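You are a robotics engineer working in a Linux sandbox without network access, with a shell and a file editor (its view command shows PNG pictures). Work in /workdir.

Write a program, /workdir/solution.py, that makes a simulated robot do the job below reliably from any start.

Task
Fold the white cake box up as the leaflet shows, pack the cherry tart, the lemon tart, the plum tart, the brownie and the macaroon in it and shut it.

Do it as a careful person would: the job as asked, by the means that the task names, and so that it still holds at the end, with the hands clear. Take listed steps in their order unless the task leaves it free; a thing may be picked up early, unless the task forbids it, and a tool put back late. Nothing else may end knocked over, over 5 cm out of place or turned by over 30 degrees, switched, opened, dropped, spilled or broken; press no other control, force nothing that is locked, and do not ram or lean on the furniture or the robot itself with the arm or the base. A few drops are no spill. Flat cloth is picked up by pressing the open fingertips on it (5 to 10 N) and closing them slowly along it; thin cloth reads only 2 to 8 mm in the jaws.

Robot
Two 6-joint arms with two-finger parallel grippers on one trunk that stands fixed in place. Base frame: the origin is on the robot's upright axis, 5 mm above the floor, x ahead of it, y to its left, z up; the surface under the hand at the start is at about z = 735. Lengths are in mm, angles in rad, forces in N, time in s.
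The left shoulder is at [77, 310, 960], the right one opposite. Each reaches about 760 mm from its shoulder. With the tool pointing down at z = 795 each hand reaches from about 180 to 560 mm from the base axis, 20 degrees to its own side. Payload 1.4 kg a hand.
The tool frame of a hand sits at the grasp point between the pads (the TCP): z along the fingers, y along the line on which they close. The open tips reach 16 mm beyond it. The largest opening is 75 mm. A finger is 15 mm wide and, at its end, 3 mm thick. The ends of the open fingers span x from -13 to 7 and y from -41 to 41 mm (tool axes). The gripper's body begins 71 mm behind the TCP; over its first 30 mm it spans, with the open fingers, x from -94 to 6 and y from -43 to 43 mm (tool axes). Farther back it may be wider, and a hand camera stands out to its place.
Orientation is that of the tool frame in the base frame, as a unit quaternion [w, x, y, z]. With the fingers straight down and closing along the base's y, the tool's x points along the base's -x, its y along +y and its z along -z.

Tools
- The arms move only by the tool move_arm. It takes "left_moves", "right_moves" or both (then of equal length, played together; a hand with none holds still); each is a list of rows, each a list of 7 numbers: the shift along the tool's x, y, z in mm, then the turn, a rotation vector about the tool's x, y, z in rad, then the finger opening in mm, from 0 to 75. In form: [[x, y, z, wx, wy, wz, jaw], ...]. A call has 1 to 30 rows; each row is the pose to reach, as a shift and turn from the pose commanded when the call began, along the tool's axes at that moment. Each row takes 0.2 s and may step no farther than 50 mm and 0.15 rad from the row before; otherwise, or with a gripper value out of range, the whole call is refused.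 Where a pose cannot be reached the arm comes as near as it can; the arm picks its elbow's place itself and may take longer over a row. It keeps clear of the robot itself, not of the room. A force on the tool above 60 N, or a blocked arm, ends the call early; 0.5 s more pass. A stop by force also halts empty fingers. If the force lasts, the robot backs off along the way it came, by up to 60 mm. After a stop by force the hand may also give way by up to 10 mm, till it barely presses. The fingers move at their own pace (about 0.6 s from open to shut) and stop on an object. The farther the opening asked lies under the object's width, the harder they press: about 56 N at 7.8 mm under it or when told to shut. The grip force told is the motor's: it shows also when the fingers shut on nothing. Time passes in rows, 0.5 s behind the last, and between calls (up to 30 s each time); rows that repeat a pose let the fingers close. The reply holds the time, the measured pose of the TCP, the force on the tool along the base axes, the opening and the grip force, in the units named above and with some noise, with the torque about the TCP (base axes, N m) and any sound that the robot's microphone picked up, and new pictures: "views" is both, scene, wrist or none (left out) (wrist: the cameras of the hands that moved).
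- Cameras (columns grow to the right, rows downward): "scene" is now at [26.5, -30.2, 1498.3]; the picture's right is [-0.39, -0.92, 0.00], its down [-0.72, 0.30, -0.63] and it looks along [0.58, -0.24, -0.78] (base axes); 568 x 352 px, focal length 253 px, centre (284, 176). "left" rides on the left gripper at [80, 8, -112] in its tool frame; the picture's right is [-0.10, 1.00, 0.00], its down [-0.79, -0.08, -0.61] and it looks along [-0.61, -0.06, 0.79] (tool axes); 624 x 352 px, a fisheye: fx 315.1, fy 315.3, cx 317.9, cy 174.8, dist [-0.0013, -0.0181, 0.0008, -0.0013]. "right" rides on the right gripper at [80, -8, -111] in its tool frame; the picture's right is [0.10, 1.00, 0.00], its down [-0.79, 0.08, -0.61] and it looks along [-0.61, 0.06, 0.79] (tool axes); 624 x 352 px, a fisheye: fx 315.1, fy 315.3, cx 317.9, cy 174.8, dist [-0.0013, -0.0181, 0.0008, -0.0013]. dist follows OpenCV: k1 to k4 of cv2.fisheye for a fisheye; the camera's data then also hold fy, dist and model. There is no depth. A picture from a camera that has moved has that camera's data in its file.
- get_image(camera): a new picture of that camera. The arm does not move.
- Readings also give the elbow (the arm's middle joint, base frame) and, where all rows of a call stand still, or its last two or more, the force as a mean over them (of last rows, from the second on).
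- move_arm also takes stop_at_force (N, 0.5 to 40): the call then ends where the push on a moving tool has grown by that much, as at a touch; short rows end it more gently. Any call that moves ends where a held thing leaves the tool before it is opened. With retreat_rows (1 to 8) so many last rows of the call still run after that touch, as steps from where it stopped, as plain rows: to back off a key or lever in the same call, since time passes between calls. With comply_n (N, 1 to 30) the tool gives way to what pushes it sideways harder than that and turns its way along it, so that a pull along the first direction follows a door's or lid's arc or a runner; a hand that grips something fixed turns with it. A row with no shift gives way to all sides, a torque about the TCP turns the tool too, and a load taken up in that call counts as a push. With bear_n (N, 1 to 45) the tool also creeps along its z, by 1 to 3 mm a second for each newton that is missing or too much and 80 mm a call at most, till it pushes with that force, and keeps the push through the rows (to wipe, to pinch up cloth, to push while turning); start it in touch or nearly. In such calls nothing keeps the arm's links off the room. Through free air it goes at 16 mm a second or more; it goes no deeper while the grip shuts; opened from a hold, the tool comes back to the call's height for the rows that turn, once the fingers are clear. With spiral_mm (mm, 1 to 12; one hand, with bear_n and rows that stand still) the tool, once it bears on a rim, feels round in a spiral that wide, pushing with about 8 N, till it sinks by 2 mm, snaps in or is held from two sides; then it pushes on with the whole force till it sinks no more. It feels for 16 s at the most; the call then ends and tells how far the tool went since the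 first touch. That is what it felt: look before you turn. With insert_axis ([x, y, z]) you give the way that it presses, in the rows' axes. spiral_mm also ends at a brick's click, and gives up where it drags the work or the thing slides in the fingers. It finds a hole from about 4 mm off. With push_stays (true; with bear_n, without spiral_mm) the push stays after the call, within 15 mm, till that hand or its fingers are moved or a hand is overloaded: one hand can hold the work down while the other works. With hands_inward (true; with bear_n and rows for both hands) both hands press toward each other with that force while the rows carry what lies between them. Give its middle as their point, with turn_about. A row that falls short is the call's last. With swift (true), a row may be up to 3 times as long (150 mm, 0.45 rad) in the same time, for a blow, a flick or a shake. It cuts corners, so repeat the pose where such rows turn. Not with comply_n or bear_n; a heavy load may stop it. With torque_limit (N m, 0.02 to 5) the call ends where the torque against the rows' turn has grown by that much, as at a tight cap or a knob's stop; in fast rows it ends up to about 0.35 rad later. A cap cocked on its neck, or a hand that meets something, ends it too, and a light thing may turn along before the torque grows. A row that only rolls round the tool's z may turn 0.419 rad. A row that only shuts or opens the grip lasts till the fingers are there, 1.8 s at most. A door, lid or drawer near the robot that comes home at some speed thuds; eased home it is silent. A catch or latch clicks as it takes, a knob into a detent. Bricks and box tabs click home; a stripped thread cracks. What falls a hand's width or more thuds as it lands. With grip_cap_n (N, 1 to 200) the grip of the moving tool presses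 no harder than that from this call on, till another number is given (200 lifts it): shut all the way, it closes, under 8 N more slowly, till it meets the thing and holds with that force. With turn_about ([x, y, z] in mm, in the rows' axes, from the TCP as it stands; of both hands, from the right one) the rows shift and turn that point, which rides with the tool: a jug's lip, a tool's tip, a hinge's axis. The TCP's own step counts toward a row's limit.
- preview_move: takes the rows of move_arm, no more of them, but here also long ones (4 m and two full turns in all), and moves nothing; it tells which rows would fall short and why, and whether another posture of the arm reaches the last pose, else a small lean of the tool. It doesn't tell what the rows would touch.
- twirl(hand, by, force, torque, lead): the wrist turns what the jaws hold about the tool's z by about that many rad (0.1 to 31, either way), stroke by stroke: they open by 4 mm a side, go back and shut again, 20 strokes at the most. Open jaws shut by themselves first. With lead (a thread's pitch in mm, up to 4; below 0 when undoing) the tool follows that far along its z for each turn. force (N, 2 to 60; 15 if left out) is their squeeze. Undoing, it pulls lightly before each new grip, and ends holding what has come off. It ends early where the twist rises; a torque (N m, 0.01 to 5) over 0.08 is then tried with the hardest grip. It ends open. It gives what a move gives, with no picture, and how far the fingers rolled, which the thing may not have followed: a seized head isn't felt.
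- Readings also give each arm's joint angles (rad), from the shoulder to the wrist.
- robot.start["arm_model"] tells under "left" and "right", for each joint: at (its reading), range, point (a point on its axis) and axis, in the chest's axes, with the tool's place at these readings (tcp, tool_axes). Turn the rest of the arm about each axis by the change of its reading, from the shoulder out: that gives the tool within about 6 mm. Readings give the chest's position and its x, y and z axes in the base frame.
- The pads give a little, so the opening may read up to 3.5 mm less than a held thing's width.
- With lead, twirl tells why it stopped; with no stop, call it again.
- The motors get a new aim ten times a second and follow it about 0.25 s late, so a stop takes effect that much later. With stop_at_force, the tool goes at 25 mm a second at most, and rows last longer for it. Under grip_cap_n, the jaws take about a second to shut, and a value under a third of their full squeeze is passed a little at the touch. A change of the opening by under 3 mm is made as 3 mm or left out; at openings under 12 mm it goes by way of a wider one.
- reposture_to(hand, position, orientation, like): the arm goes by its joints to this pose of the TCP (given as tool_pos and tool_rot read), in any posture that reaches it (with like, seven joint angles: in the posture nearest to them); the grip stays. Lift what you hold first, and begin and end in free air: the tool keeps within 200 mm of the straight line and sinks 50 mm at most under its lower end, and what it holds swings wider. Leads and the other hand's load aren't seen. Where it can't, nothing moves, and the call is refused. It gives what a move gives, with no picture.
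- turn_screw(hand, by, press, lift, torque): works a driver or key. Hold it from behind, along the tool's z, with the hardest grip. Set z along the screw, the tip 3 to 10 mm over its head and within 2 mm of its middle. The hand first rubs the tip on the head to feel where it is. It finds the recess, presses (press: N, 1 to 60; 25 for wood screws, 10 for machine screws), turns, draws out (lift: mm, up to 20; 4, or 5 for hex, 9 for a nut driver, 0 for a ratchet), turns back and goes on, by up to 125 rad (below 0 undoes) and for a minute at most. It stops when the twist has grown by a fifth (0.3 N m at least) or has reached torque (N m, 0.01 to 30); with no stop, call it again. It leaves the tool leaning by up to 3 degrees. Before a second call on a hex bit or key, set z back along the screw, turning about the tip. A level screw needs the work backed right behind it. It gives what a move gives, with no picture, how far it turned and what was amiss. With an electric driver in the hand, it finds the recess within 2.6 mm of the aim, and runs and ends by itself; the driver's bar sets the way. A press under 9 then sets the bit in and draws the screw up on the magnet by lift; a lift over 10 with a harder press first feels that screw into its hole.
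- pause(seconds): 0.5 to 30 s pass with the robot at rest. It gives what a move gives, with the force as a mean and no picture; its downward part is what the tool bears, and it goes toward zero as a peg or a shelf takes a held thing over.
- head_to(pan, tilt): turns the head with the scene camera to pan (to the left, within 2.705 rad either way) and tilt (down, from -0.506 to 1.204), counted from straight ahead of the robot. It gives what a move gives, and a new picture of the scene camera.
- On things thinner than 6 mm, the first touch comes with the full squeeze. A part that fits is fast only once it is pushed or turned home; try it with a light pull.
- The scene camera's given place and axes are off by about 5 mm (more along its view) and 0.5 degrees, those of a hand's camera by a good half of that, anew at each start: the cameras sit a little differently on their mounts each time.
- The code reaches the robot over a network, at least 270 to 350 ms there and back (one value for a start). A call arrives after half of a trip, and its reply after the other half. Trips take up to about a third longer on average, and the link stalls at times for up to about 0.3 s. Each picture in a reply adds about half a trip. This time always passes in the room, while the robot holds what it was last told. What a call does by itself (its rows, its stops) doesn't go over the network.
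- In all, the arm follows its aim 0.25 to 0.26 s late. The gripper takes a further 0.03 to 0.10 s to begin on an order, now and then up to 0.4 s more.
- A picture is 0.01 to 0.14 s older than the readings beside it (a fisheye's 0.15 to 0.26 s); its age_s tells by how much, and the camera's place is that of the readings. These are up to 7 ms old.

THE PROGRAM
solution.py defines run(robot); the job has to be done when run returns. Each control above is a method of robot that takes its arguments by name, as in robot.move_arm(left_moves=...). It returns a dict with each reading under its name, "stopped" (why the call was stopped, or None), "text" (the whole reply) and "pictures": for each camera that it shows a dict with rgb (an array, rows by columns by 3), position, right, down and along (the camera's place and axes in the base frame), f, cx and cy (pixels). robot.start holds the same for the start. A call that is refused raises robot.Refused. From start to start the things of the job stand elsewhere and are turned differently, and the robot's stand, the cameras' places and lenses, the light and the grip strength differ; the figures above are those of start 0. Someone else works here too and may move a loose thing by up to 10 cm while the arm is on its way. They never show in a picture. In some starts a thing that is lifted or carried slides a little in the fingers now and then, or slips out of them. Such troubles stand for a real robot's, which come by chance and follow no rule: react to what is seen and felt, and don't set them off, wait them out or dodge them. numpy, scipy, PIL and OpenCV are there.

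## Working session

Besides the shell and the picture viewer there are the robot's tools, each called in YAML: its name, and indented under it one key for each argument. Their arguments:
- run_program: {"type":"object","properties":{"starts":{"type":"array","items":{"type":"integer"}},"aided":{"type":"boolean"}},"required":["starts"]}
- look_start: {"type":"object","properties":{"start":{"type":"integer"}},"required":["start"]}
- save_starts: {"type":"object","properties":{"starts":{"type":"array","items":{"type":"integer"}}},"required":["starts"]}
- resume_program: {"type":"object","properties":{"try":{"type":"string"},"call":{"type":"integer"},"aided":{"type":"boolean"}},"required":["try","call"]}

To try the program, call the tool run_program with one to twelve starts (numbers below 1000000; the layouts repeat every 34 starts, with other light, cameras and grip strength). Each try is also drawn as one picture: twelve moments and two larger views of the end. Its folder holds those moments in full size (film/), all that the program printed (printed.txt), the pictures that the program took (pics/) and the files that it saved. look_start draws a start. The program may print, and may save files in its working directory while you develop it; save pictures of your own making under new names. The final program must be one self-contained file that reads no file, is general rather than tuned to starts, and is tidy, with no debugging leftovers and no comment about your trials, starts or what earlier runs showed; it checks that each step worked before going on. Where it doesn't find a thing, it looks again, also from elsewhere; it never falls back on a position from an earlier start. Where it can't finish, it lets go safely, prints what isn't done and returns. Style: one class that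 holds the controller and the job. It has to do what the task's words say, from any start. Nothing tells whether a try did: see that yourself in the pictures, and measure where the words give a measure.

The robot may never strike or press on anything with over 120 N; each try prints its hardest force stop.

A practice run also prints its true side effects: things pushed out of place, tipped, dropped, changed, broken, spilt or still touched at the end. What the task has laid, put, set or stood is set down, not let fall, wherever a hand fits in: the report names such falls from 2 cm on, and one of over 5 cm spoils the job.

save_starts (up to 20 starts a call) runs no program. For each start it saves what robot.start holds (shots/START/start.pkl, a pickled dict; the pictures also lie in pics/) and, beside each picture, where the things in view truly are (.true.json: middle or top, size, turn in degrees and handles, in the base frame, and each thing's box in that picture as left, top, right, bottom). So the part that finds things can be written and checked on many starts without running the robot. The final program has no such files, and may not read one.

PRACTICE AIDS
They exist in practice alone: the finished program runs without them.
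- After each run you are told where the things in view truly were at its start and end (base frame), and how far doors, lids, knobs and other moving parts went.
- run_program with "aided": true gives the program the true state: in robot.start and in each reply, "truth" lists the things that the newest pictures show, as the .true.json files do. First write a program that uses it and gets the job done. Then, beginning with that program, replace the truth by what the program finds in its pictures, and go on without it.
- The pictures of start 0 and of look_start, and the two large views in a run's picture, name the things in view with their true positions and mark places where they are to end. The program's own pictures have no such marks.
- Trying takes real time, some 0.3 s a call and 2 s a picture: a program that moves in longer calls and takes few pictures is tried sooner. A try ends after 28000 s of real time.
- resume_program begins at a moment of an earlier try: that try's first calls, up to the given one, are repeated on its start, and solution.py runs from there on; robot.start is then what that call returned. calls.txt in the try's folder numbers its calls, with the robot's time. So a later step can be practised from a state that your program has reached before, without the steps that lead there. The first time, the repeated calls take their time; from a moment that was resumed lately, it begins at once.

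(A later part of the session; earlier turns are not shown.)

View /tmp/m.png

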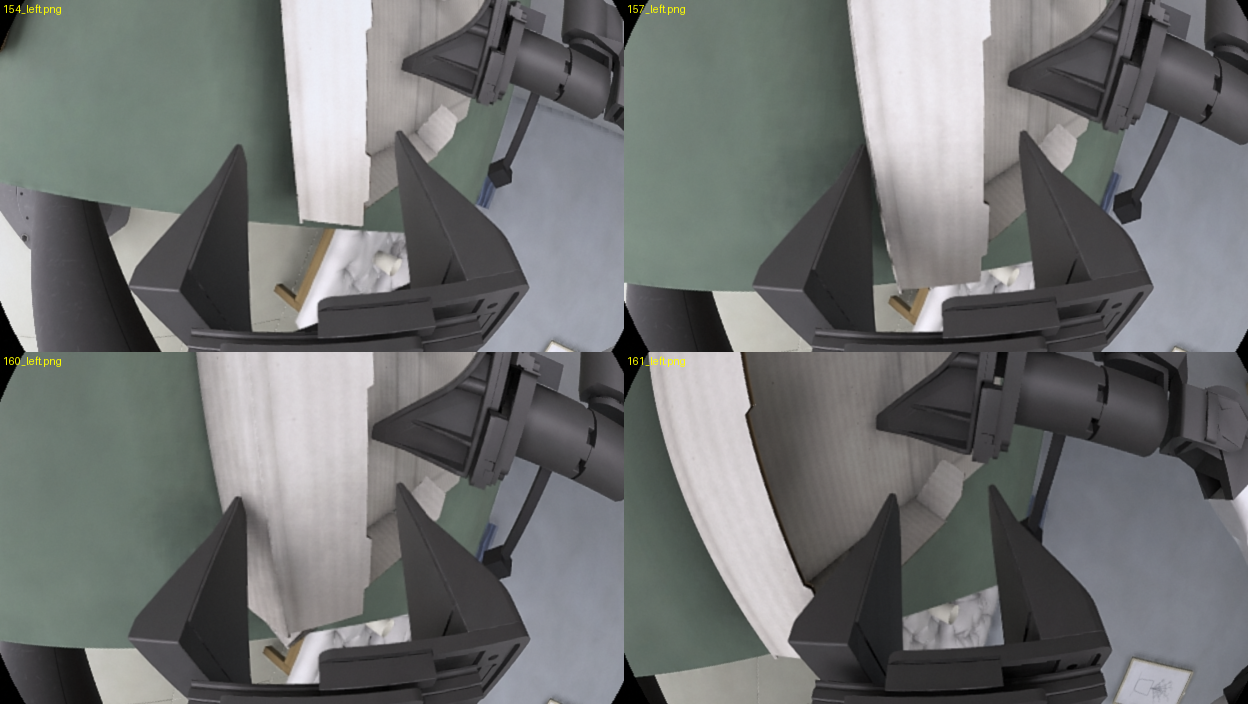

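```bash
cd /workdir && cat > dev/p3_fold.py <<'E'

    # ------------------------------------------------------------------ bending a flap against a braced finger

    def crease(self, name, along=0.):
        """A frame on the underside of a panel's crease: x along it, y away from the parent, z up from the parent."""
        parent, point, away, _ = PANELS[name]
        R = np.array([[away[1], -away[0], 0], [*away, 0], UP]).T
        return self.box() @ self.panel_poses()[parent] @ pose(R, [*point, 0]) @ pose(p=[along, 0, 0])

    @staticmethod
    def astride(frame, stance, inset, tilt, jaw, height=0., press=0.):
        """The inner fingertip on the card inside a crease, the outer one beyond it and raised by the tilt."""
        R = about([1, 0, 0], tilt) @ about([0, 1, 0], -stance.flip * stance.pitch)
        foot = np.array([0, -inset - 2.5, CARD + height + .1 * abs(stance.pitch)])
        M = frame @ pose(R, foot) @ pose(np.diag([-stance.flip, stance.flip, -1.]), [0, jaw / 2 + 2.5, 0]) @ pose(p=-TIP)
        force = -press * frame[:3, 2]
        return Way(M, jaw, np.r_[force, np.cross(apply(frame, foot) - M[:3, 3], force)])

    def profile(self, name):
        """Length and angle of a flap out to the corner that a finger takes; how far out and up the flap reaches."""
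        poses = self.panel_poses()
        to_crease = inverse(self.crease(name)) @ self.box()
        chain = {'top': ('top', 'inner'), 'front': ('front', 'top', 'inner')}.get(name, (name,))
        ends = [apply(to_crease @ poses[part], [*(np.add(PANELS[part][1], LENGTH[part] * np.array(PANELS[part][2]))), CARD / 2])
                for part in chain]
        y, z = ends[min(1, len(ends) - 1)][1:] - [0, CARD / 2]
        return np.hypot(y, z), np.degrees(np.arctan2(z, y)), max(0., *(end[1] for end in ends)), max(end[2] for end in ends)

    @staticmethod
    def stroke(length, inset, start, target):
        """Tilts, jaw openings and flap angles of a stroke.

        The hand first rolls the flap up without sliding on its edge; if the flap is then steep enough
        to slide, the jaws close on to the target.
        """
        def edge(angle, tilt):
            """The opening at which the outer finger touches the flap, and how far up the finger its edge lies."""
            ends = np.array([[0, 0, -CARD / 2], [0, length, -CARD / 2]]) @ about([1, 0, 0], angle).T
            root, end = (ends + [0, inset + 2.5, -CARD / 2]) @ about([1, 0, 0], tilt)
            at_tip = root[1] + (end[1] - root[1]) * np.clip(-root[2] / (end[2] - root[2] + 1e-9), 0, 1)
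            return max(end[1], at_tip if angle > 90 else 0) - 2.5, end[2]

        first = -np.degrees(np.arctan2(CARD, length + inset + 6)) if start < FLAT else 0.
        path, angle = [], start
        for tilt in np.linspace(first, TILT, 9):
            while angle < min(target, 88 + tilt) and edge(angle + .5, tilt)[1] <= edge(start, first)[1]:
                angle += .5
            path.append((tilt, edge(angle, tilt)[0], angle))
        if angle > TILT + 42:
            path += [(TILT, edge(step, TILT)[0], step) for step in np.linspace(angle, target, int(abs(target - angle) / 9) + 2)[1:]]
        return path

    def stroke_plan(self, name, stance, target):
        """The path of the flap's next stroke, the height to come from, and the maker of its waypoints."""
        length, start, extent, height = self.profile(name)
        inset = min(36., 68 - extent)
        path = self.stroke(length, inset, max(0., start), target + start - self.angle(name))
        return path, height + 14, partial(self.astride, self.crease(name, stance.along), stance, inset)

    def balance(self, hand, at, tilt):
        """Rolls the pressing hand till both fingertips bear on what is under them."""
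        step, last = 1.8, 0
        for _ in range(6):
            force, moment = self.reading[hand + '_ft_force'][2], 1000 * np.array(self.reading[hand + '_moment'])
            axis = unit(gap(at(0, 75.).pose, at(10, 75.).pose)[3:])
            off = moment @ axis / (75 * max(force, 10)) + .07
            step /= 2 if off * last < 0 else 1
            if abs(off) < .2 or step < .4:
                break
            tilt, last = tilt + step * np.clip(off, -.6, .6), off
            self.move(**{hand: [at(tilt, 75., press=PRESS)]}, hold=1)
        return tilt

    def bend(self, name, stance, target):
        """One stroke on a flap. Returns the angle that it should have reached."""
        hand = stance.hand
        path, high, at = self.stroke_plan(name, stance, target)
        if np.linalg.norm(gap(self.goal[hand].pose, at(0, 75., high).pose) * [1, 1, .3, 100, 100, 100]) > 25:
            self.survey(self.travel(hand, at(0, 75., high + 15).pose, 75., hold=2, views='wrist'))
            path, high, at = self.stroke_plan(name, stance, target)
        tilt = 1.3 * path[0][0]
        ways = [at(tilt, 75., high), at(tilt, 75., 5), at(tilt, 75., -1)._replace(speed=30), at(tilt, 75., press=PRESS)]
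        ways = [way._replace(speed=way.speed or 100) for way in ways]
        if tilt:
            self.move(**{hand: ways}, hold=1)
            tilt, ways = self.balance(hand, at, tilt), []
        roll = [at(step, jaw, press=PRESS)._replace(jaw=jaw - 9 * (angle < path[-1][2] - 5 or angle < TILT + 42))
                for step, jaw, angle in [(tilt, *path[0][1:])] * 4 + path[1:]]
        for i in range(len(roll) - 2, -1, -1):
            roll[i] = roll[i]._replace(jaw=max(roll[i].jaw, roll[-1].jaw))
        done = path[-1][2] > TILT + 42
        self.bent = self.move(**{hand: ways + roll}, speed=45, hold=8 if done else 1, grip=13, views=self.debug_views)
        jaw = self.reading[hand + '_gripper_width']
        away = [at(TILT, jaw + 15, press=PRESS), at(TILT / 2, 65., press=PRESS / 2), at(0, 75., press=8), at(0, 75., 3)]
        reply = self.move(**{hand: away + [at(0, 75., self.profile(name)[0] + 45 * (name == 'front') + 20)]},
                          speed=90, hold=2, grip=200, views='wrist')
        reached = path[-1][2] - path[0][2] + self.angle(name)
        self.loosen(3, 1.5, **{name: (max(self.angle(name), SET * (reached - FLEX)), 8)})
        self.survey(reply)
        return reached

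    # ------------------------------------------------------------------ the ears

    def ear_plan(self, name, stance):
        """Headings and jaw openings that sweep an ear in about a braced finger, and the maker of the waypoints."""
        signs = np.sign([*PANELS[name][1], 1])
        foot, path = EAR_SWEEPS[-stance.flip * signs[0] * signs[1]]

        def at(heading, *arguments):
            out = about(UP, heading)[:, 0] * signs
            frame = self.box() @ pose(np.array([np.cross(out, UP), out, UP]).T, np.array([*foot, 0]) * signs)
            return self.astride(frame, stance, -2.5, 6, *arguments)

        return path, at

    def fold_ear(self, name, stance):
        hand = stance.hand
        path, at = self.ear_plan(name, stance)
        self.survey(self.travel(hand, at(*path[0], 62).pose, 75., hold=2, views='wrist'))
        sweep = np.transpose([np.interp(np.arange(0, 6.1, .34), range(7), part) for part in np.transpose(path)])
        ways = [at(*path[0], 5)._replace(speed=100), at(*path[0], -1)._replace(speed=30), at(*path[0], 0, 14)]
        self.bent = self.move(**{hand: ways + [at(*step, 0, 14) for step in [*sweep, path[-1]]]}, speed=70, hold=4, grip=9,
                              views=self.debug_views)
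        away = [at(94, 45., 0, 14), at(75, 70., 0, 8), at(70, 75., 3), at(70, 75., 70)]
        reply = self.move(**{hand: away}, speed=90, hold=2, grip=200, views='wrist')
        self.loosen(10, 7, **{name: (58, 8)})
        self.survey(reply)
E
python3 - <<'E'
p=open('/workdir/dev/p0_head.py').read()
p=p.replace("from collections import namedtuple\n","from collections import namedtuple\nfrom functools import partial\n")
p=p.replace("SLOTS = [","""LENGTH = {name: ((np.array(outline) - point) @ away).max() for name, (_, point, away, outline) in PANELS.items() if point}
LENGTH['inner'] = 38.
SLOTS = [""")
p=p.replace("# Layout of the filter's state","""# How a hand stands to a crease: which way round, where along it, and how far it leans to its camera's side.
Stance = namedtuple('Stance', 'hand flip along pitch')

# A stroke presses this hard (N) and rolls this far. A crease keeps the share SET of what it was bent beyond
# FLEX, and counts as flat below FLAT (degrees).
PRESS, TILT, SET, FLEX, FLAT = 24., 32., .62, 14., 8.

# For a hand with its camera outward (1) or inward (-1): where it braces, and its headings and jaw openings.
EAR_SWEEPS = {1: ((72, 58), [(22, 75.), (35, 71), (54, 65), (74, 52), (94, 32), (104, 20), (113, 10)]),
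              -1: ((60, 57), [(36, 75.), (42, 72), (56, 69), (73, 54), (90, 32), (100, 21), (110, 10)])}

# Layout of the filter's state""")
open('/workdir/dev/p0_head.py','w').write(p)
p=open('/workdir/dev/dbg.py').read()
a=p.index('def tell('); b=p.index('def FAKE(')
p=p[:a]+p[b:]
a=p.index('def rise('); b=p.index('def panel(')
p=p[:a]+p[b:]
a=p.index('EARPATH='); b=p.index('def sync(')
p=p[:a]+'''def choose(s,name,target=120,hands=HANDS):
    pts=s.obstacles(False); best=[]; isear='ear' in name
    for h in hands:
      for f in (1,-1):
        for al in ((0,) if name in('top','front') or isear else (-50,-25,0,25,50)):
          for pitch in (0,12,-12,22):
            st=Stance(h,f,al,pitch)
            if isear:
                path,at=s.ear_plan(name,st); ways=[at(*path[0],55),at(*path[0],0,14),at(*path[3],0,14),at(*path[-1],0,14)]; sg=np.sign(PANELS[name][1]); p0=12*(f*sg[0]*sg[1]>0)
            else:
                path,high,at=s.stroke_plan(name,st,target); ways=[at(0,75,60),at(-4,75,press=PRESS),at(TILT,55,press=PRESS),at(TILT,18,press=PRESS)]; p0=0
            best.append((round(s.room(h,ways,pts)),abs(al)/20+abs(pitch-p0)/3,st))
    best.sort(key=lambda b:-min(b[0],25)+b[1]); print(name,'choice',best[0]); return best[0][2]
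def angs(s,names=('front','top','inner','fearR','fearL','sideR','sideL')): return ' '.join(f"{n}={s.truth[n]['now']:.0f}" for n in names if n in s.truth)
def fold(s,name,target,want,st=None,tries=4):
    st=st or choose(s,name,target,('right',))
    for k in range(tries):
        n=s.ncall; a=s.bend(name,st,target); t={TN.get(x['name'].replace('white cake box ','')):x.get('now') for x in s.bent.get('truth',[])}
        print(f"{n}-{s.ncall} {name} plan {a:.0f} was {t.get(name)} w {s.bent[st.hand+'_gripper_width']} g {s.bent[st.hand+'_grasp_force']} -> {s.angle(name):.0f}",s.tbox())
        if s.angle(name)>want: break
'''+p[b:]
p=p.replace("    def state(s):","""    debug_views='wrist'
    def survey(s,r):
        if not FAKE(s): sync(s,r)
    def state(s):""")
p=p.replace("not in('robot',","not in('robot','bent',")
open('/workdir/dev/dbg.py','w').write(p)
E
cat > dev/exp.py <<'E'
def exp(s):
    s.truth_init(); Dev.quiet=True
    s.travel('left',PARK['left'])
    calib(s,'right')
    for name in ('sideR','sideL'): fold(s,name,148,72)
    for name in ('fearR','fearL','bearR','bearL'):
        s.fold_ear(name,choose(s,name,hands=('right',))); print(s.ncall,angs(s,('sideR','sideL',name)),s.tbox())
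    fold(s,'top',150,70); print(angs(s)); print('curled',s.ncall)
    fold(s,'front',92,20); print(angs(s))
    s.travel('right',PARK['right'])
    r=s.travel('left',s.vantage('left',apply(s.box(),[0,20,0]),205),75,hold=2,views='wrist'); sync(s)
    if r['pictures']: print('tips',s.find_fingertips('left',r['pictures']['left']),s.mount['left'])
    s.see(r)
    r=s.travel('left',s.vantage('left',apply(s.box(),[0,-90,0]),230,(70,-70,40,-40)),75,hold=2,views='wrist'); sync(s,r)
    s.travel('left',PARK['left'])
    R=axes(s,0,(10,20)); hold(s,'right',(10,45),R,25); print('held',s.ncall)
E
dev/mk.sh && python3 dev/fake.py 5 2>&1 | cut -c1-200; python3 - <<'E'
import sys; sys.path.insert(0,'/workdir'); import solution as S, numpy as np
for a in ((41,27,0,148),(41,31,27,148),(41,36,48,148)): print(np.round(S.CakeBoxPacker.stroke(*a)).astype(int).tolist())
E
```

```text
sideR choice (24, 1.25, Stance(hand='right', flip=-1, along=-25, pitch=0))
3-8 sideR plan 58 was 0.0 w 50.23065255873121 g 0.0 -> 27 box[427, -176, 751] y-161 t0
8-11 sideR plan 148 was 0.0 w 17.8350787895423 g 0.0 -> 83 box[427, -176, 751] y-161 t0
sideL choice (60, 0.0, Stance(hand='right', flip=1, along=0, pitch=0))
11-15 sideL plan 58 was 0.0 w 50.23065255873121 g 0.0 -> 27 box[427, -176, 751] y-161 t0
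15-18 sideL plan 148 was 0.0 w 17.8350787895423 g 0.0 -> 83 box[427, -176, 751] y-161 t0
fearR choice (50, np.float64(0.0), Stance(hand='right', flip=1, along=0, pitch=0))
23 sideR=0 sideL=0 fearR=0 box[427, -176, 751] y-161 t0
fearL choice (60, np.float64(0.0), Stance(hand='right', flip=1, along=0, pitch=12))
26 sideR=0 sideL=0 fearL=0 box[427, -176, 751] y-161 t0
bearR choice (60, np.float64(0.0), Stance(hand='right', flip=-1, along=0, pitch=0))
30 sideR=0 sideL=0 bearR=0 box[427, -176, 751] y-161 t0
bearL choice (60, np.float64(0.0), Stance(hand='right', flip=-1, along=0, pitch=12))
33 sideR=0 sideL=0 box[427, -176, 751] y-161 t0
top choice (60, 0.0, Stance(hand='right', flip=1, along=0, pitch=0))
33-37 top plan 53 was -0.0 w 51.86191220627662 g 0.0 -> 24 box[427, -176, 751] y-161 t0
37-40 top plan 150 was -0.0 w 14.506974637696558 g 0.0 -> 84 box[427, -176, 751] y-161 t0
front=-0 top=-0 inner=0 fearR=0 fearL=0 sideR=0 sideL=0
curled 40
front choice (60, 0.0, Stance(hand='right', flip=1, along=0, pitch=0))
40-43 front plan 50 was -0.0 w 47.21048934664518 g 0.0 -> 22 box[427, -176, 751] y-161 t0
front=-0 top=-0 inner=0 fearR=0 fearL=0 sideR=0 sideL=0
held 50
== start 5 time 203
[[-2, 68, 0], [2, 68, 7], [6, 67, 14], [11, 67, 22], [15, 66, 29], [19, 64, 36], [23, 63, 44], [28, 61, 51], [32, 59, 58]]
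[[0, 68, 27], [4, 67, 34], [8, 65, 42], [12, 63, 50], [16, 61, 58], [20, 58, 66], [24, 55, 74], [28, 51, 83], [32, 47, 92], [32, 42, 100], [32, 36, 108], [32, 31, 116], [32, 26, 124], [32, 23, 132], [32, 21, 140], [32, 18, 148]]
[[0, 65, 48], [4, 61, 58], [8, 57, 68], [12, 52, 80], [16, 43, 95], [20, 36, 108], [24, 35, 112], [28, 34, 116], [32, 32, 120], [32, 29, 127], [32, 26, 134], [32, 23, 141], [32, 20, 148]]
```

run_program:
  starts: [5]
  aided: true

```text
start 5: the program ran to its end; ended at 261 s after 63 calls; force stops 0; side effects: cake box is still touched; picture: runs/029_start5/film.png
truly, at the start (base frame, mm): white cake box middle [427.0, -176.0, 751.0], turned -161.0 degrees; cherry tart middle [368.0, 200.0, 773.0], turned 180.0 degrees; white cake box inside top [427.0, -177.0, 753.0], turned -161.0 degrees; lemon tart middle [448.0, 199.0, 773.0], turned -143.0 degrees; plum tart middle [528.0, 198.0, 773.0], turned -106.0 degrees; brownie middle [403.0, 125.0, 774.0], turned -172.0 degrees; macaroon middle [493.0, 124.0, 774.0], turned 180.0 degrees; white cake box right front ear middle [281.0, -111.0, 751.0], turned to 0.0 degrees (shut 90.0, open 0.0); white cake box wall top middle [384.0, -52.0, 751.0], turned to -0.0 degrees (shut 90.0, open 0.0); white cake box inner wall middle [376.0, -30.0, 751.0], turned to 0.0 degrees (shut 90.0, open 0.0); white cake box front wall middle [392.0, -74.0, 751.0], turned to -0.0 degrees (shut 90.0, open 0.0); white cake box right side middle [316.0, -214.0, 751.0], turned to 0.0 degrees (shut 90.0, open 0.0); white cake box right back ear middle [351.0, -315.0, 751.0], turned to 0.0 degrees (shut 90.0, open 0.0); white cake box left front ear middle [502.0, -35.0, 751.0],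 turned to 0.0 degrees (shut 90.0, open 0.0); white cake box back wall middle [462.0, -277.0, 751.0], turned to -0.0 degrees (shut 90.0, open 0.0); white cake box left side middle [537.0, -138.0, 751.0], turned to 0.0 degrees (shut 90.0, open 0.0)
truly, at the end (base frame, mm): white cake box middle [408.0, -174.0, 751.0], turned -161.0 degrees; cherry tart middle [368.0, 200.0, 773.0], turned 180.0 degrees; white cake box inside top [409.0, -176.0, 753.0], turned -161.0 degrees; lemon tart middle [448.0, 199.0, 773.0], turned -143.0 degrees; plum tart middle [528.0, 198.0, 773.0], turned -106.0 degrees; brownie middle [403.0, 125.0, 774.0], turned -172.0 degrees; macaroon middle [493.0, 124.0, 774.0], turned 180.0 degrees; white cake box back wall middle [443.0, -276.0, 751.0], turned to 0.0 degrees (shut 90.0, open 0.0); white cake box right back ear middle [360.0, -291.0, 777.0], turned to 60.9 degrees (shut 90.0, open 0.0); white cake box right side middle [311.0, -208.0, 771.0], turned to 71.1 degrees (shut 90.0, open 0.0); white cake box left back ear middle [522.0, -239.0, 777.0], turned to 50.9 degrees (shut 90.0, open 0.0); white cake box left side middle [506.0, -141.0, 771.0], turned to 71.1 degrees (shut 90.0, open 0.0); white cake box front wall middle [374.0, -75.0, 761.0], turned to 27.9 degrees (shut 90.0, open 0.0); white cake box lid middle [476.0, -372.0, 751.0], turned to -0.0 degrees (shut 90.0, open 0.0); white cake box right front ear middle [301.0, -112.0, 778.0], turned to 64.2 degrees (shut 90.0, open 0.0); white cake box inner wall middle [371.0, -65.0, 797.0], turned to 1.4 degrees (shut 90.0, open 0.0)
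truly, parts that move: white cake box right front ear turns from 90 (shut) to 0 (open) degrees: 0 at the start, -6.8 to 118.8 on the way, 64.2 at the end; white cake box wall top turns from 90 (shut) to 0 (open) degrees: -0 at the start, -0 to 137.7 on the way, 76.2 at the end; white cake box inner wall turns from 90 (shut) to 0 (open) degrees: 0 at the start, -1.3 to 14.9 on the way, 1.4 at the end; white cake box front wall turns from 90 (shut) to 0 (open) degrees: -0 at the start, -0.1 to 69.7 on the way, 27.9 at the end; white cake box right side turns from 90 (shut) to 0 (open) degrees: 0 at the start, 0 to 137.6 on the way, 71.1 at the end; white cake box right back ear turns from 90 (shut) to 0 (open) degrees: 0 at the start, -6.7 to 114.9 on the way, 60.9 at the end; white cake box left front ear turns from 90 (shut) to 0 (open) degrees: 0 at the start, -14.9 to 100.7 on the way, 54.3 at the end; white cake box back wall turns from 90 (shut) to 0 (open) degrees: -0 at the start, -0.1 to 0.1 on the way, 0 at the end
deR plan 58 was 57.6 w 56.7 g 9.2 -> 26 box[425, -177, 752] y-161 t0
8-11 sideR plan 148 was 137.6 w 19.2 g 6.3 -> 76 box[424, -177, 752] y-161 t0
sideL choice (60, 0.0, Stance(hand='right', flip=1, along=0, pitch=0))
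11-17 sideL plan 58 was 57.5 w 57.5 g 11.4 -> 26 box[427, -176, 751] y-161 t0
17-20 sideL plan 148 was 88.5 w 36.5 g 8.0 -> 49 box[425, -176, 752] y-161 t0
   fit [138.7 173.7] box [ 426.5 -176.1  749.4] -161.2
20-23 sideL plan 148 was 141.4 w 22.4 g 9.7 -> 78 box[426, -176, 752] y-161 t0
fearR choice (51, np.float64(0.0), Stance(hand='right', flip=1, along=0, pitch=0))
   fit [174.7 206.2] box [ 425.  -175.5  749.4] -161.4
28 sideR=74 sideL=78 fearR=64 box[425, -176, 752] y-161 t0
fearL choice (60, np.float64(0.0), Stance(hand='right', flip=1, along=0, pitch=12))
   fit [134.9 171. ] box [ 425.8 -175.9  749.4] -161.4
   fit [147.7 175.5] box [ 417.4 -172.6  749.4] -168.1
31 sideR=74 sideL=78 fearL=50 box[417, -173, 752] y-168 t0
bearR choice (60, np.float64(0.0), Stance(hand='right', flip=-1, along=0, pitch=0))
   fit [120.5 146.9] box [ 416.3 -173.4  749.4] -168.1
   fit [217.6 276.9] box [ 414.7 -171.4  749.4] -168.0
35 sideR=74 sideL=78 bearR=61 box[415, -171, 751] y-168 t0
bearL choice (60, np.float64(0.0), Stance(hand='right', flip=-1, along=0, pitch=12))
   fit [115.9 159.6] box [ 415.4 -170.8  749.4] -167.8
   fit [169. 203.] box [ 409.2 -179.2  749.4] -160.8
38 sideR=74 sideL=77 bearL=51 box[409, -179, 752] y-161 t0
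top choice (60, 0.0, Stance(hand='right', flip=1, along=0, pitch=0))
38-43 top plan 53 was 40.7 w 59.9 g 9.8 -> 16 box[408, -177, 752] y-161 t0
43-45 top plan 67 was 56.6 w 58.0 g 11.2 -> 25 box[408, -176, 752] y-161 t0
   fit [127.9 152.9] box [ 408.1 -175.4  749.4] -161.2
45-48 top plan 150 was 75.5 w 47.3 g 10.6 -> 40 box[408, -176, 752] y-161 t0
   fit [137.6 166.6] box [ 408.  -174.4  749.4] -161.0
48-51 top plan 150 was 137.7 w 20.0 g 0.1 -> 76 box[408, -175, 752] y-161 t0
front=0 top=76 inner=1 fearR=64 fearL=51 sideR=74 sideL=77
curled 51
front choice (60, 0.0, Stance(hand='right', flip=1, along=0, pitch=0))
   fit [178.6 212.3] box [ 408.  -174.6  749.4] -161.0
51-53 front plan 45 was 41.7 w 51.5 g 13.6 -> 13 box[408, -175, 752] y-161 t0
53-56 front plan 92 was 69.7 w 53.9 g 8.0 -> 28 box[408, -174, 752] y-161 t0
front=28 top=76 inner=1 fearR=64 fearL=54 sideR=71 sideL=71
tips False [-0. -0.  0.]
   fit [132.2 160. ] box [ 408.  -173.9  749.4] -161.0
   fit [208.9 251.8] box [ 408.  -174.7  749.4] -161.0
held 63
```

```bash
cd /workdir && ls dev runs | head -80 && wc -l dev/*.py && cat dev/p0_head.py
```

```text
dev:
an1.py
an2.py
an3.py
an4.py
an5.py
base0.py
cam.py
dbg.py
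exp.py
exp_stroke.py
exp_stroke2.py
fake.py
kin.py
lib.py
mk.sh
mont.py
old_p1.txt
ortho.py
p0_head.py
p1_arm.py
p2_see.py
p3_fold.py
reach.py
vis.py

runs:
003_start2
004_start2
005_start2
006_start2
007_start2
008_start20
009_start20
010_start20
011_start20
012_start20
013_start20
014_start20
015_start20
016_start20
017_start13
017_start2
017_start20
018_start20
019_start20
020_start20
021_start29
021_start5
022_start18
023_start20
024_start5
025_start5
026_start5
027_start5
028_start5
029_start5
    19 dev/an1.py
    31 dev/an2.py
    38 dev/an3.py
    29 dev/an4.py
    33 dev/an5.py
    67 dev/base0.py
    17 dev/cam.py
   124 dev/dbg.py
    16 dev/exp.py
    36 dev/exp_stroke.py
    27 dev/exp_stroke2.py
    33 dev/fake.py
    49 dev/kin.py
   905 dev/lib.py
    13 dev/mont.py
    18 dev/ortho.py
   182 dev/p0_head.py
   253 dev/p1_arm.py
   219 dev/p2_see.py
   127 dev/p3_fold.py
    16 dev/reach.py
   143 dev/vis.py
  2395 total
"""Folds the cake box as its leaflet shows, packs the five pastries in it and shuts it.

Lengths are in mm and poses are 4x4 matrices. The box frame has its origin on the table under the
middle of the box's floor, u towards the box's right side, v towards its back and z up.
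"""
from collections import namedtuple
from functools import partial

import cv2
import numpy as np
from scipy.spatial import ConvexHull
from scipy.spatial.distance import cdist
from scipy.spatial.transform import Rotation

HANDS = ('left', 'right')
OTHER = {'left': 'right', 'right': 'left'}
UP = np.array([0., 0., 1.])


def rotation(vector):
    return cv2.Rodrigues(np.asarray(vector, float))[0]


def rotvec(matrix):
    return Rotation.from_matrix(matrix).as_rotvec()


def unit(v):
    v = np.asarray(v, float)
    return v / (np.linalg.norm(v, axis=-1, keepdims=True) + 1e-12)


def about(axis, degrees):
    return rotation(unit(axis) * np.radians(degrees))


def pose(R=np.eye(3), p=(0, 0, 0)):
    M = np.eye(4)
    M[:3, :3], M[:3, 3] = R, p
    return M


def inverse(M):
    return pose(M[:3, :3].T, -M[:3, :3].T @ M[:3, 3])


def apply(M, points):
    return np.asarray(points, float) @ M[:3, :3].T + M[:3, 3]


def nudged(M, twist):
    """The pose shifted by twist[:3] and turned on the spot by twist[3:]."""
    return pose(rotation(twist[3:]) @ M[:3, :3], M[:3, 3] + twist[:3])


def gap(A, B):
    """The twist that nudges pose A into pose B."""
    return np.r_[B[:3, 3] - A[:3, 3], rotvec(B[:3, :3] @ A[:3, :3].T)]


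def inside(polygon, points):
    a = np.asarray(polygon, float)
    b = np.roll(a, -1, 0)
    x, y = points[:, 0, None], points[:, 1, None]
    cross = (b[:, 0] - a[:, 0]) * (y - a[:, 1]) / (b[:, 1] - a[:, 1] + 1e-12) + a[:, 0]
    return (((a[:, 1] > y) != (b[:, 1] > y)) & (x < cross)).sum(1) % 2 == 1


def project(picture, points):
    """Pixels of points that are given in the camera's own frame."""
    x, y, z = points[..., 0], points[..., 1], points[..., 2]
    if picture.get('model') == 'fisheye':
        r = np.hypot(x, y) + 1e-9
        angle = np.arctan2(r, z)
        scale = angle * np.polyval([*picture['dist'][::-1], 1], np.minimum(angle, 1.4) ** 2) / r
    else:
        scale = 1 / np.maximum(z, 1.)
    return np.stack([picture['cx'] + picture['f'] * scale * x,
                     picture['cy'] + picture.get('fy', picture['f']) * scale * y], -1)


def rays(picture, pixels):
    """Unit rays through pixels, in the camera's own frame."""
    pixels = np.asarray(pixels, float)
    x = (pixels[..., 0] - picture['cx']) / picture['f']
    y = (pixels[..., 1] - picture['cy']) / picture.get('fy', picture['f'])
    if picture.get('model') != 'fisheye':
        return unit(np.stack([x, y, np.ones_like(x)], -1))
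    angle = r = np.hypot(x, y) + 1e-9
    for _ in range(6):
        angle = r / np.polyval([*picture['dist'][::-1], 1], angle ** 2)
    return np.stack([np.sin(angle) * x / r, np.sin(angle) * y / r, np.cos(angle)], -1)


def sample(image, pixels):
    pixels = np.asarray(pixels, np.float32)
    return cv2.remap(image, pixels[..., 0], pixels[..., 1], cv2.INTER_LINEAR, borderMode=cv2.BORDER_REPLICATE)


def corners(low, high):
    return np.array([[x, y, z] for x in (low[0], high[0]) for y in (low[1], high[1]) for z in (low[2], high[2])], float)


def blank_panels():
    """name: (parent, point on the crease, direction away from the crease, outline), on the flat blank."""
    def both(half):
        return half + [(-u, v) for u, v in half[::-1]]

    panels = {
        'floor': (None, None, None, both([(96.5, -86.5), (96.5, 86.5)])),
        'front': ('floor', (0, -86.5), (0, -1), both([(97.7, -127.7), (97.7, -86.5)])),
        'top': ('front', (0, -127.7), (0, -1), both([(93.7, -134.5), (93.7, -127.7)])),
        'inner': ('top', (0, -134.5), (0, -1), both([(37.5, -172.5), (37.5, -175.2), (72, -175.2), (72, -172.5),
                                                     (91.7, -172.5), (93, -134.5)])),
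        'back': ('floor', (0, 86.5), (0, 1), both([(96.5, 86.5), (96.5, 127.5)])),
        'lid': ('back', (0, 127.5), (0, 1), both([(92.3, 127.5), (92.3, 290.5)])),
        'flap': ('lid', (0, 290.5), (0, 1), both([(86.2, 290.5), (75.2, 323.5)]))}
    for name, s in (('R', 1), ('L', -1)):
        def mirrored(points):
            return [(s * u, v) for u, v in points][::s]

        panels['side' + name] = ('floor', (s * 96.5, 0), (s, 0), mirrored(
            [(96.5, -83.2), (137.5, -83.2), (137.5, 83.2), (96.5, 83.2)]))
        panels['fear' + name] = ('side' + name, (s * 117, -83.2), (0, -1), mirrored(
            [(99.8, -135.3), (124.3, -135.3), (135.4, -117.5), (135.4, -83.2), (99.8, -83.2)]))
        panels['bear' + name] = ('side' + name, (s * 117, 83.2), (0, 1), mirrored(
            [(99.5, 83.2), (135.4, 83.2), (135.4, 112.7), (124.3, 130.8), (99.5, 130.8)]))
        panels['wing' + name] = ('lid', (s * 92.3, 209), (s, 0), mirrored(
            [(92.3, 132), (102, 135.8), (111, 145.2), (118.3, 155.8), (124.8, 170), (124.8, 271), (92.3, 284)]))
    return panels


CARD = 3.
PANELS = blank_panels()
NAMES = list(PANELS)
LENGTH = {name: ((np.array(outline) - point) @ away).max() for name, (_, point, away, outline) in PANELS.items() if point}
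LENGTH['inner'] = 38.
SLOTS = [[(s * 36.5, -77.6), (s * 72.8, -77.6), (s * 72.8, -81.4), (s * 36.5, -81.4)][::s] for s in (1, -1)]

# The right arm at zero angles, from the chest; the left one is its mirror image.
AXIS_POINTS = np.array([[60, -300, 0], [80, -300, 0], [80, -300, 264], [20, -300, 509], [20, -300, 583],
                        [20, -300, 583]], float)
AXES = np.array([[0, 0, 1], [0, 1, 0], [0, 1, 0], [0, 1, 0], [1, 0, 0], [0, 1, 0]], float)
TOOL = pose(about([1, 0, 0], -90), [64, -133.7, 583])
MIRROR = {'right': np.eye(4), 'left': np.diag([1., -1, 1, 1])}
SPAN = np.array([[-2.58, -1.53, .3, -1.535, .04, -2.055], [3.01, 2.05, 3.05, 1.535, 3.1, 2.055]])
STIFFNESS = np.array([68, 68, 68, 8.5, 8.5, 8.5]) * 1000
JOINT_LAG = np.array([.005, .011, .010, .008, .008, .008])

# In the tool frame: one finger with the jaws shut, the rest of the hand, and the end of the fingers.
FINGER = np.array([[6.5, 0, 16], [6.5, 2.5, 16], [-5.5, 0, 16], [-5.5, 2.5, 16], [7, 0, -66], [7, 25, -66],
                   [7, 25, -50], [7, 8, -12], [-56, 0, -36], [-56, 20, -40], [-94, 0, -55], [-94, 25, -55]], float)
BODY = [corners((-94, -45, -100), (7, 45, -62)), corners((-78, -34, -190), (-10, 34, -100)),
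        corners((-10, -22, -126), (95, 22, -98))]
TIP = np.array([.5, 0, 16])

# A waypoint: true pose, jaw opening, the push to exert there (force and moment) and speed in mm a second.
Way = namedtuple('Way', 'pose jaw push speed', defaults=(None, np.zeros(6), None))

# How a hand stands to a crease: which way round, where along it, and how far it leans to its camera's side.
Stance = namedtuple('Stance', 'hand flip along pitch')

# A stroke presses this hard (N) and rolls this far. A crease keeps the share SET of what it was bent beyond
# FLEX, and counts as flat below FLAT (degrees).
PRESS, TILT, SET, FLEX, FLAT = 24., 32., .62, 14., 8.

# For a hand with its camera outward (1) or inward (-1): where it braces, and its headings and jaw openings.
EAR_SWEEPS = {1: ((72, 58), [(22, 75.), (35, 71), (54, 65), (74, 52), (94, 32), (104, 20), (113, 10)]),
              -1: ((60, 57), [(36, 75.), (42, 72), (56, 69), (73, 54), (90, 32), (100, 21), (110, 10)])}

# Layout of the filter's state: the box's pose, each arm's joint offsets and remaining pose error,
# the scene camera's pose error and the angles of the creases (degrees).
BOX = slice(0, 6)
OFFSETS = {'left': slice(6, 12), 'right': slice(18, 24)}
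SLACK = {'left': slice(12, 18), 'right': slice(24, 30), 'scene': slice(30, 36)}
CREASE = {name: 35 + i for i, name in enumerate(NAMES) if i}
SLACK_SD = np.array([1.5, 1.5, 1.5, .006, .006, .006])


class Trouble(Exception):
    """A step that could not be done."""
```

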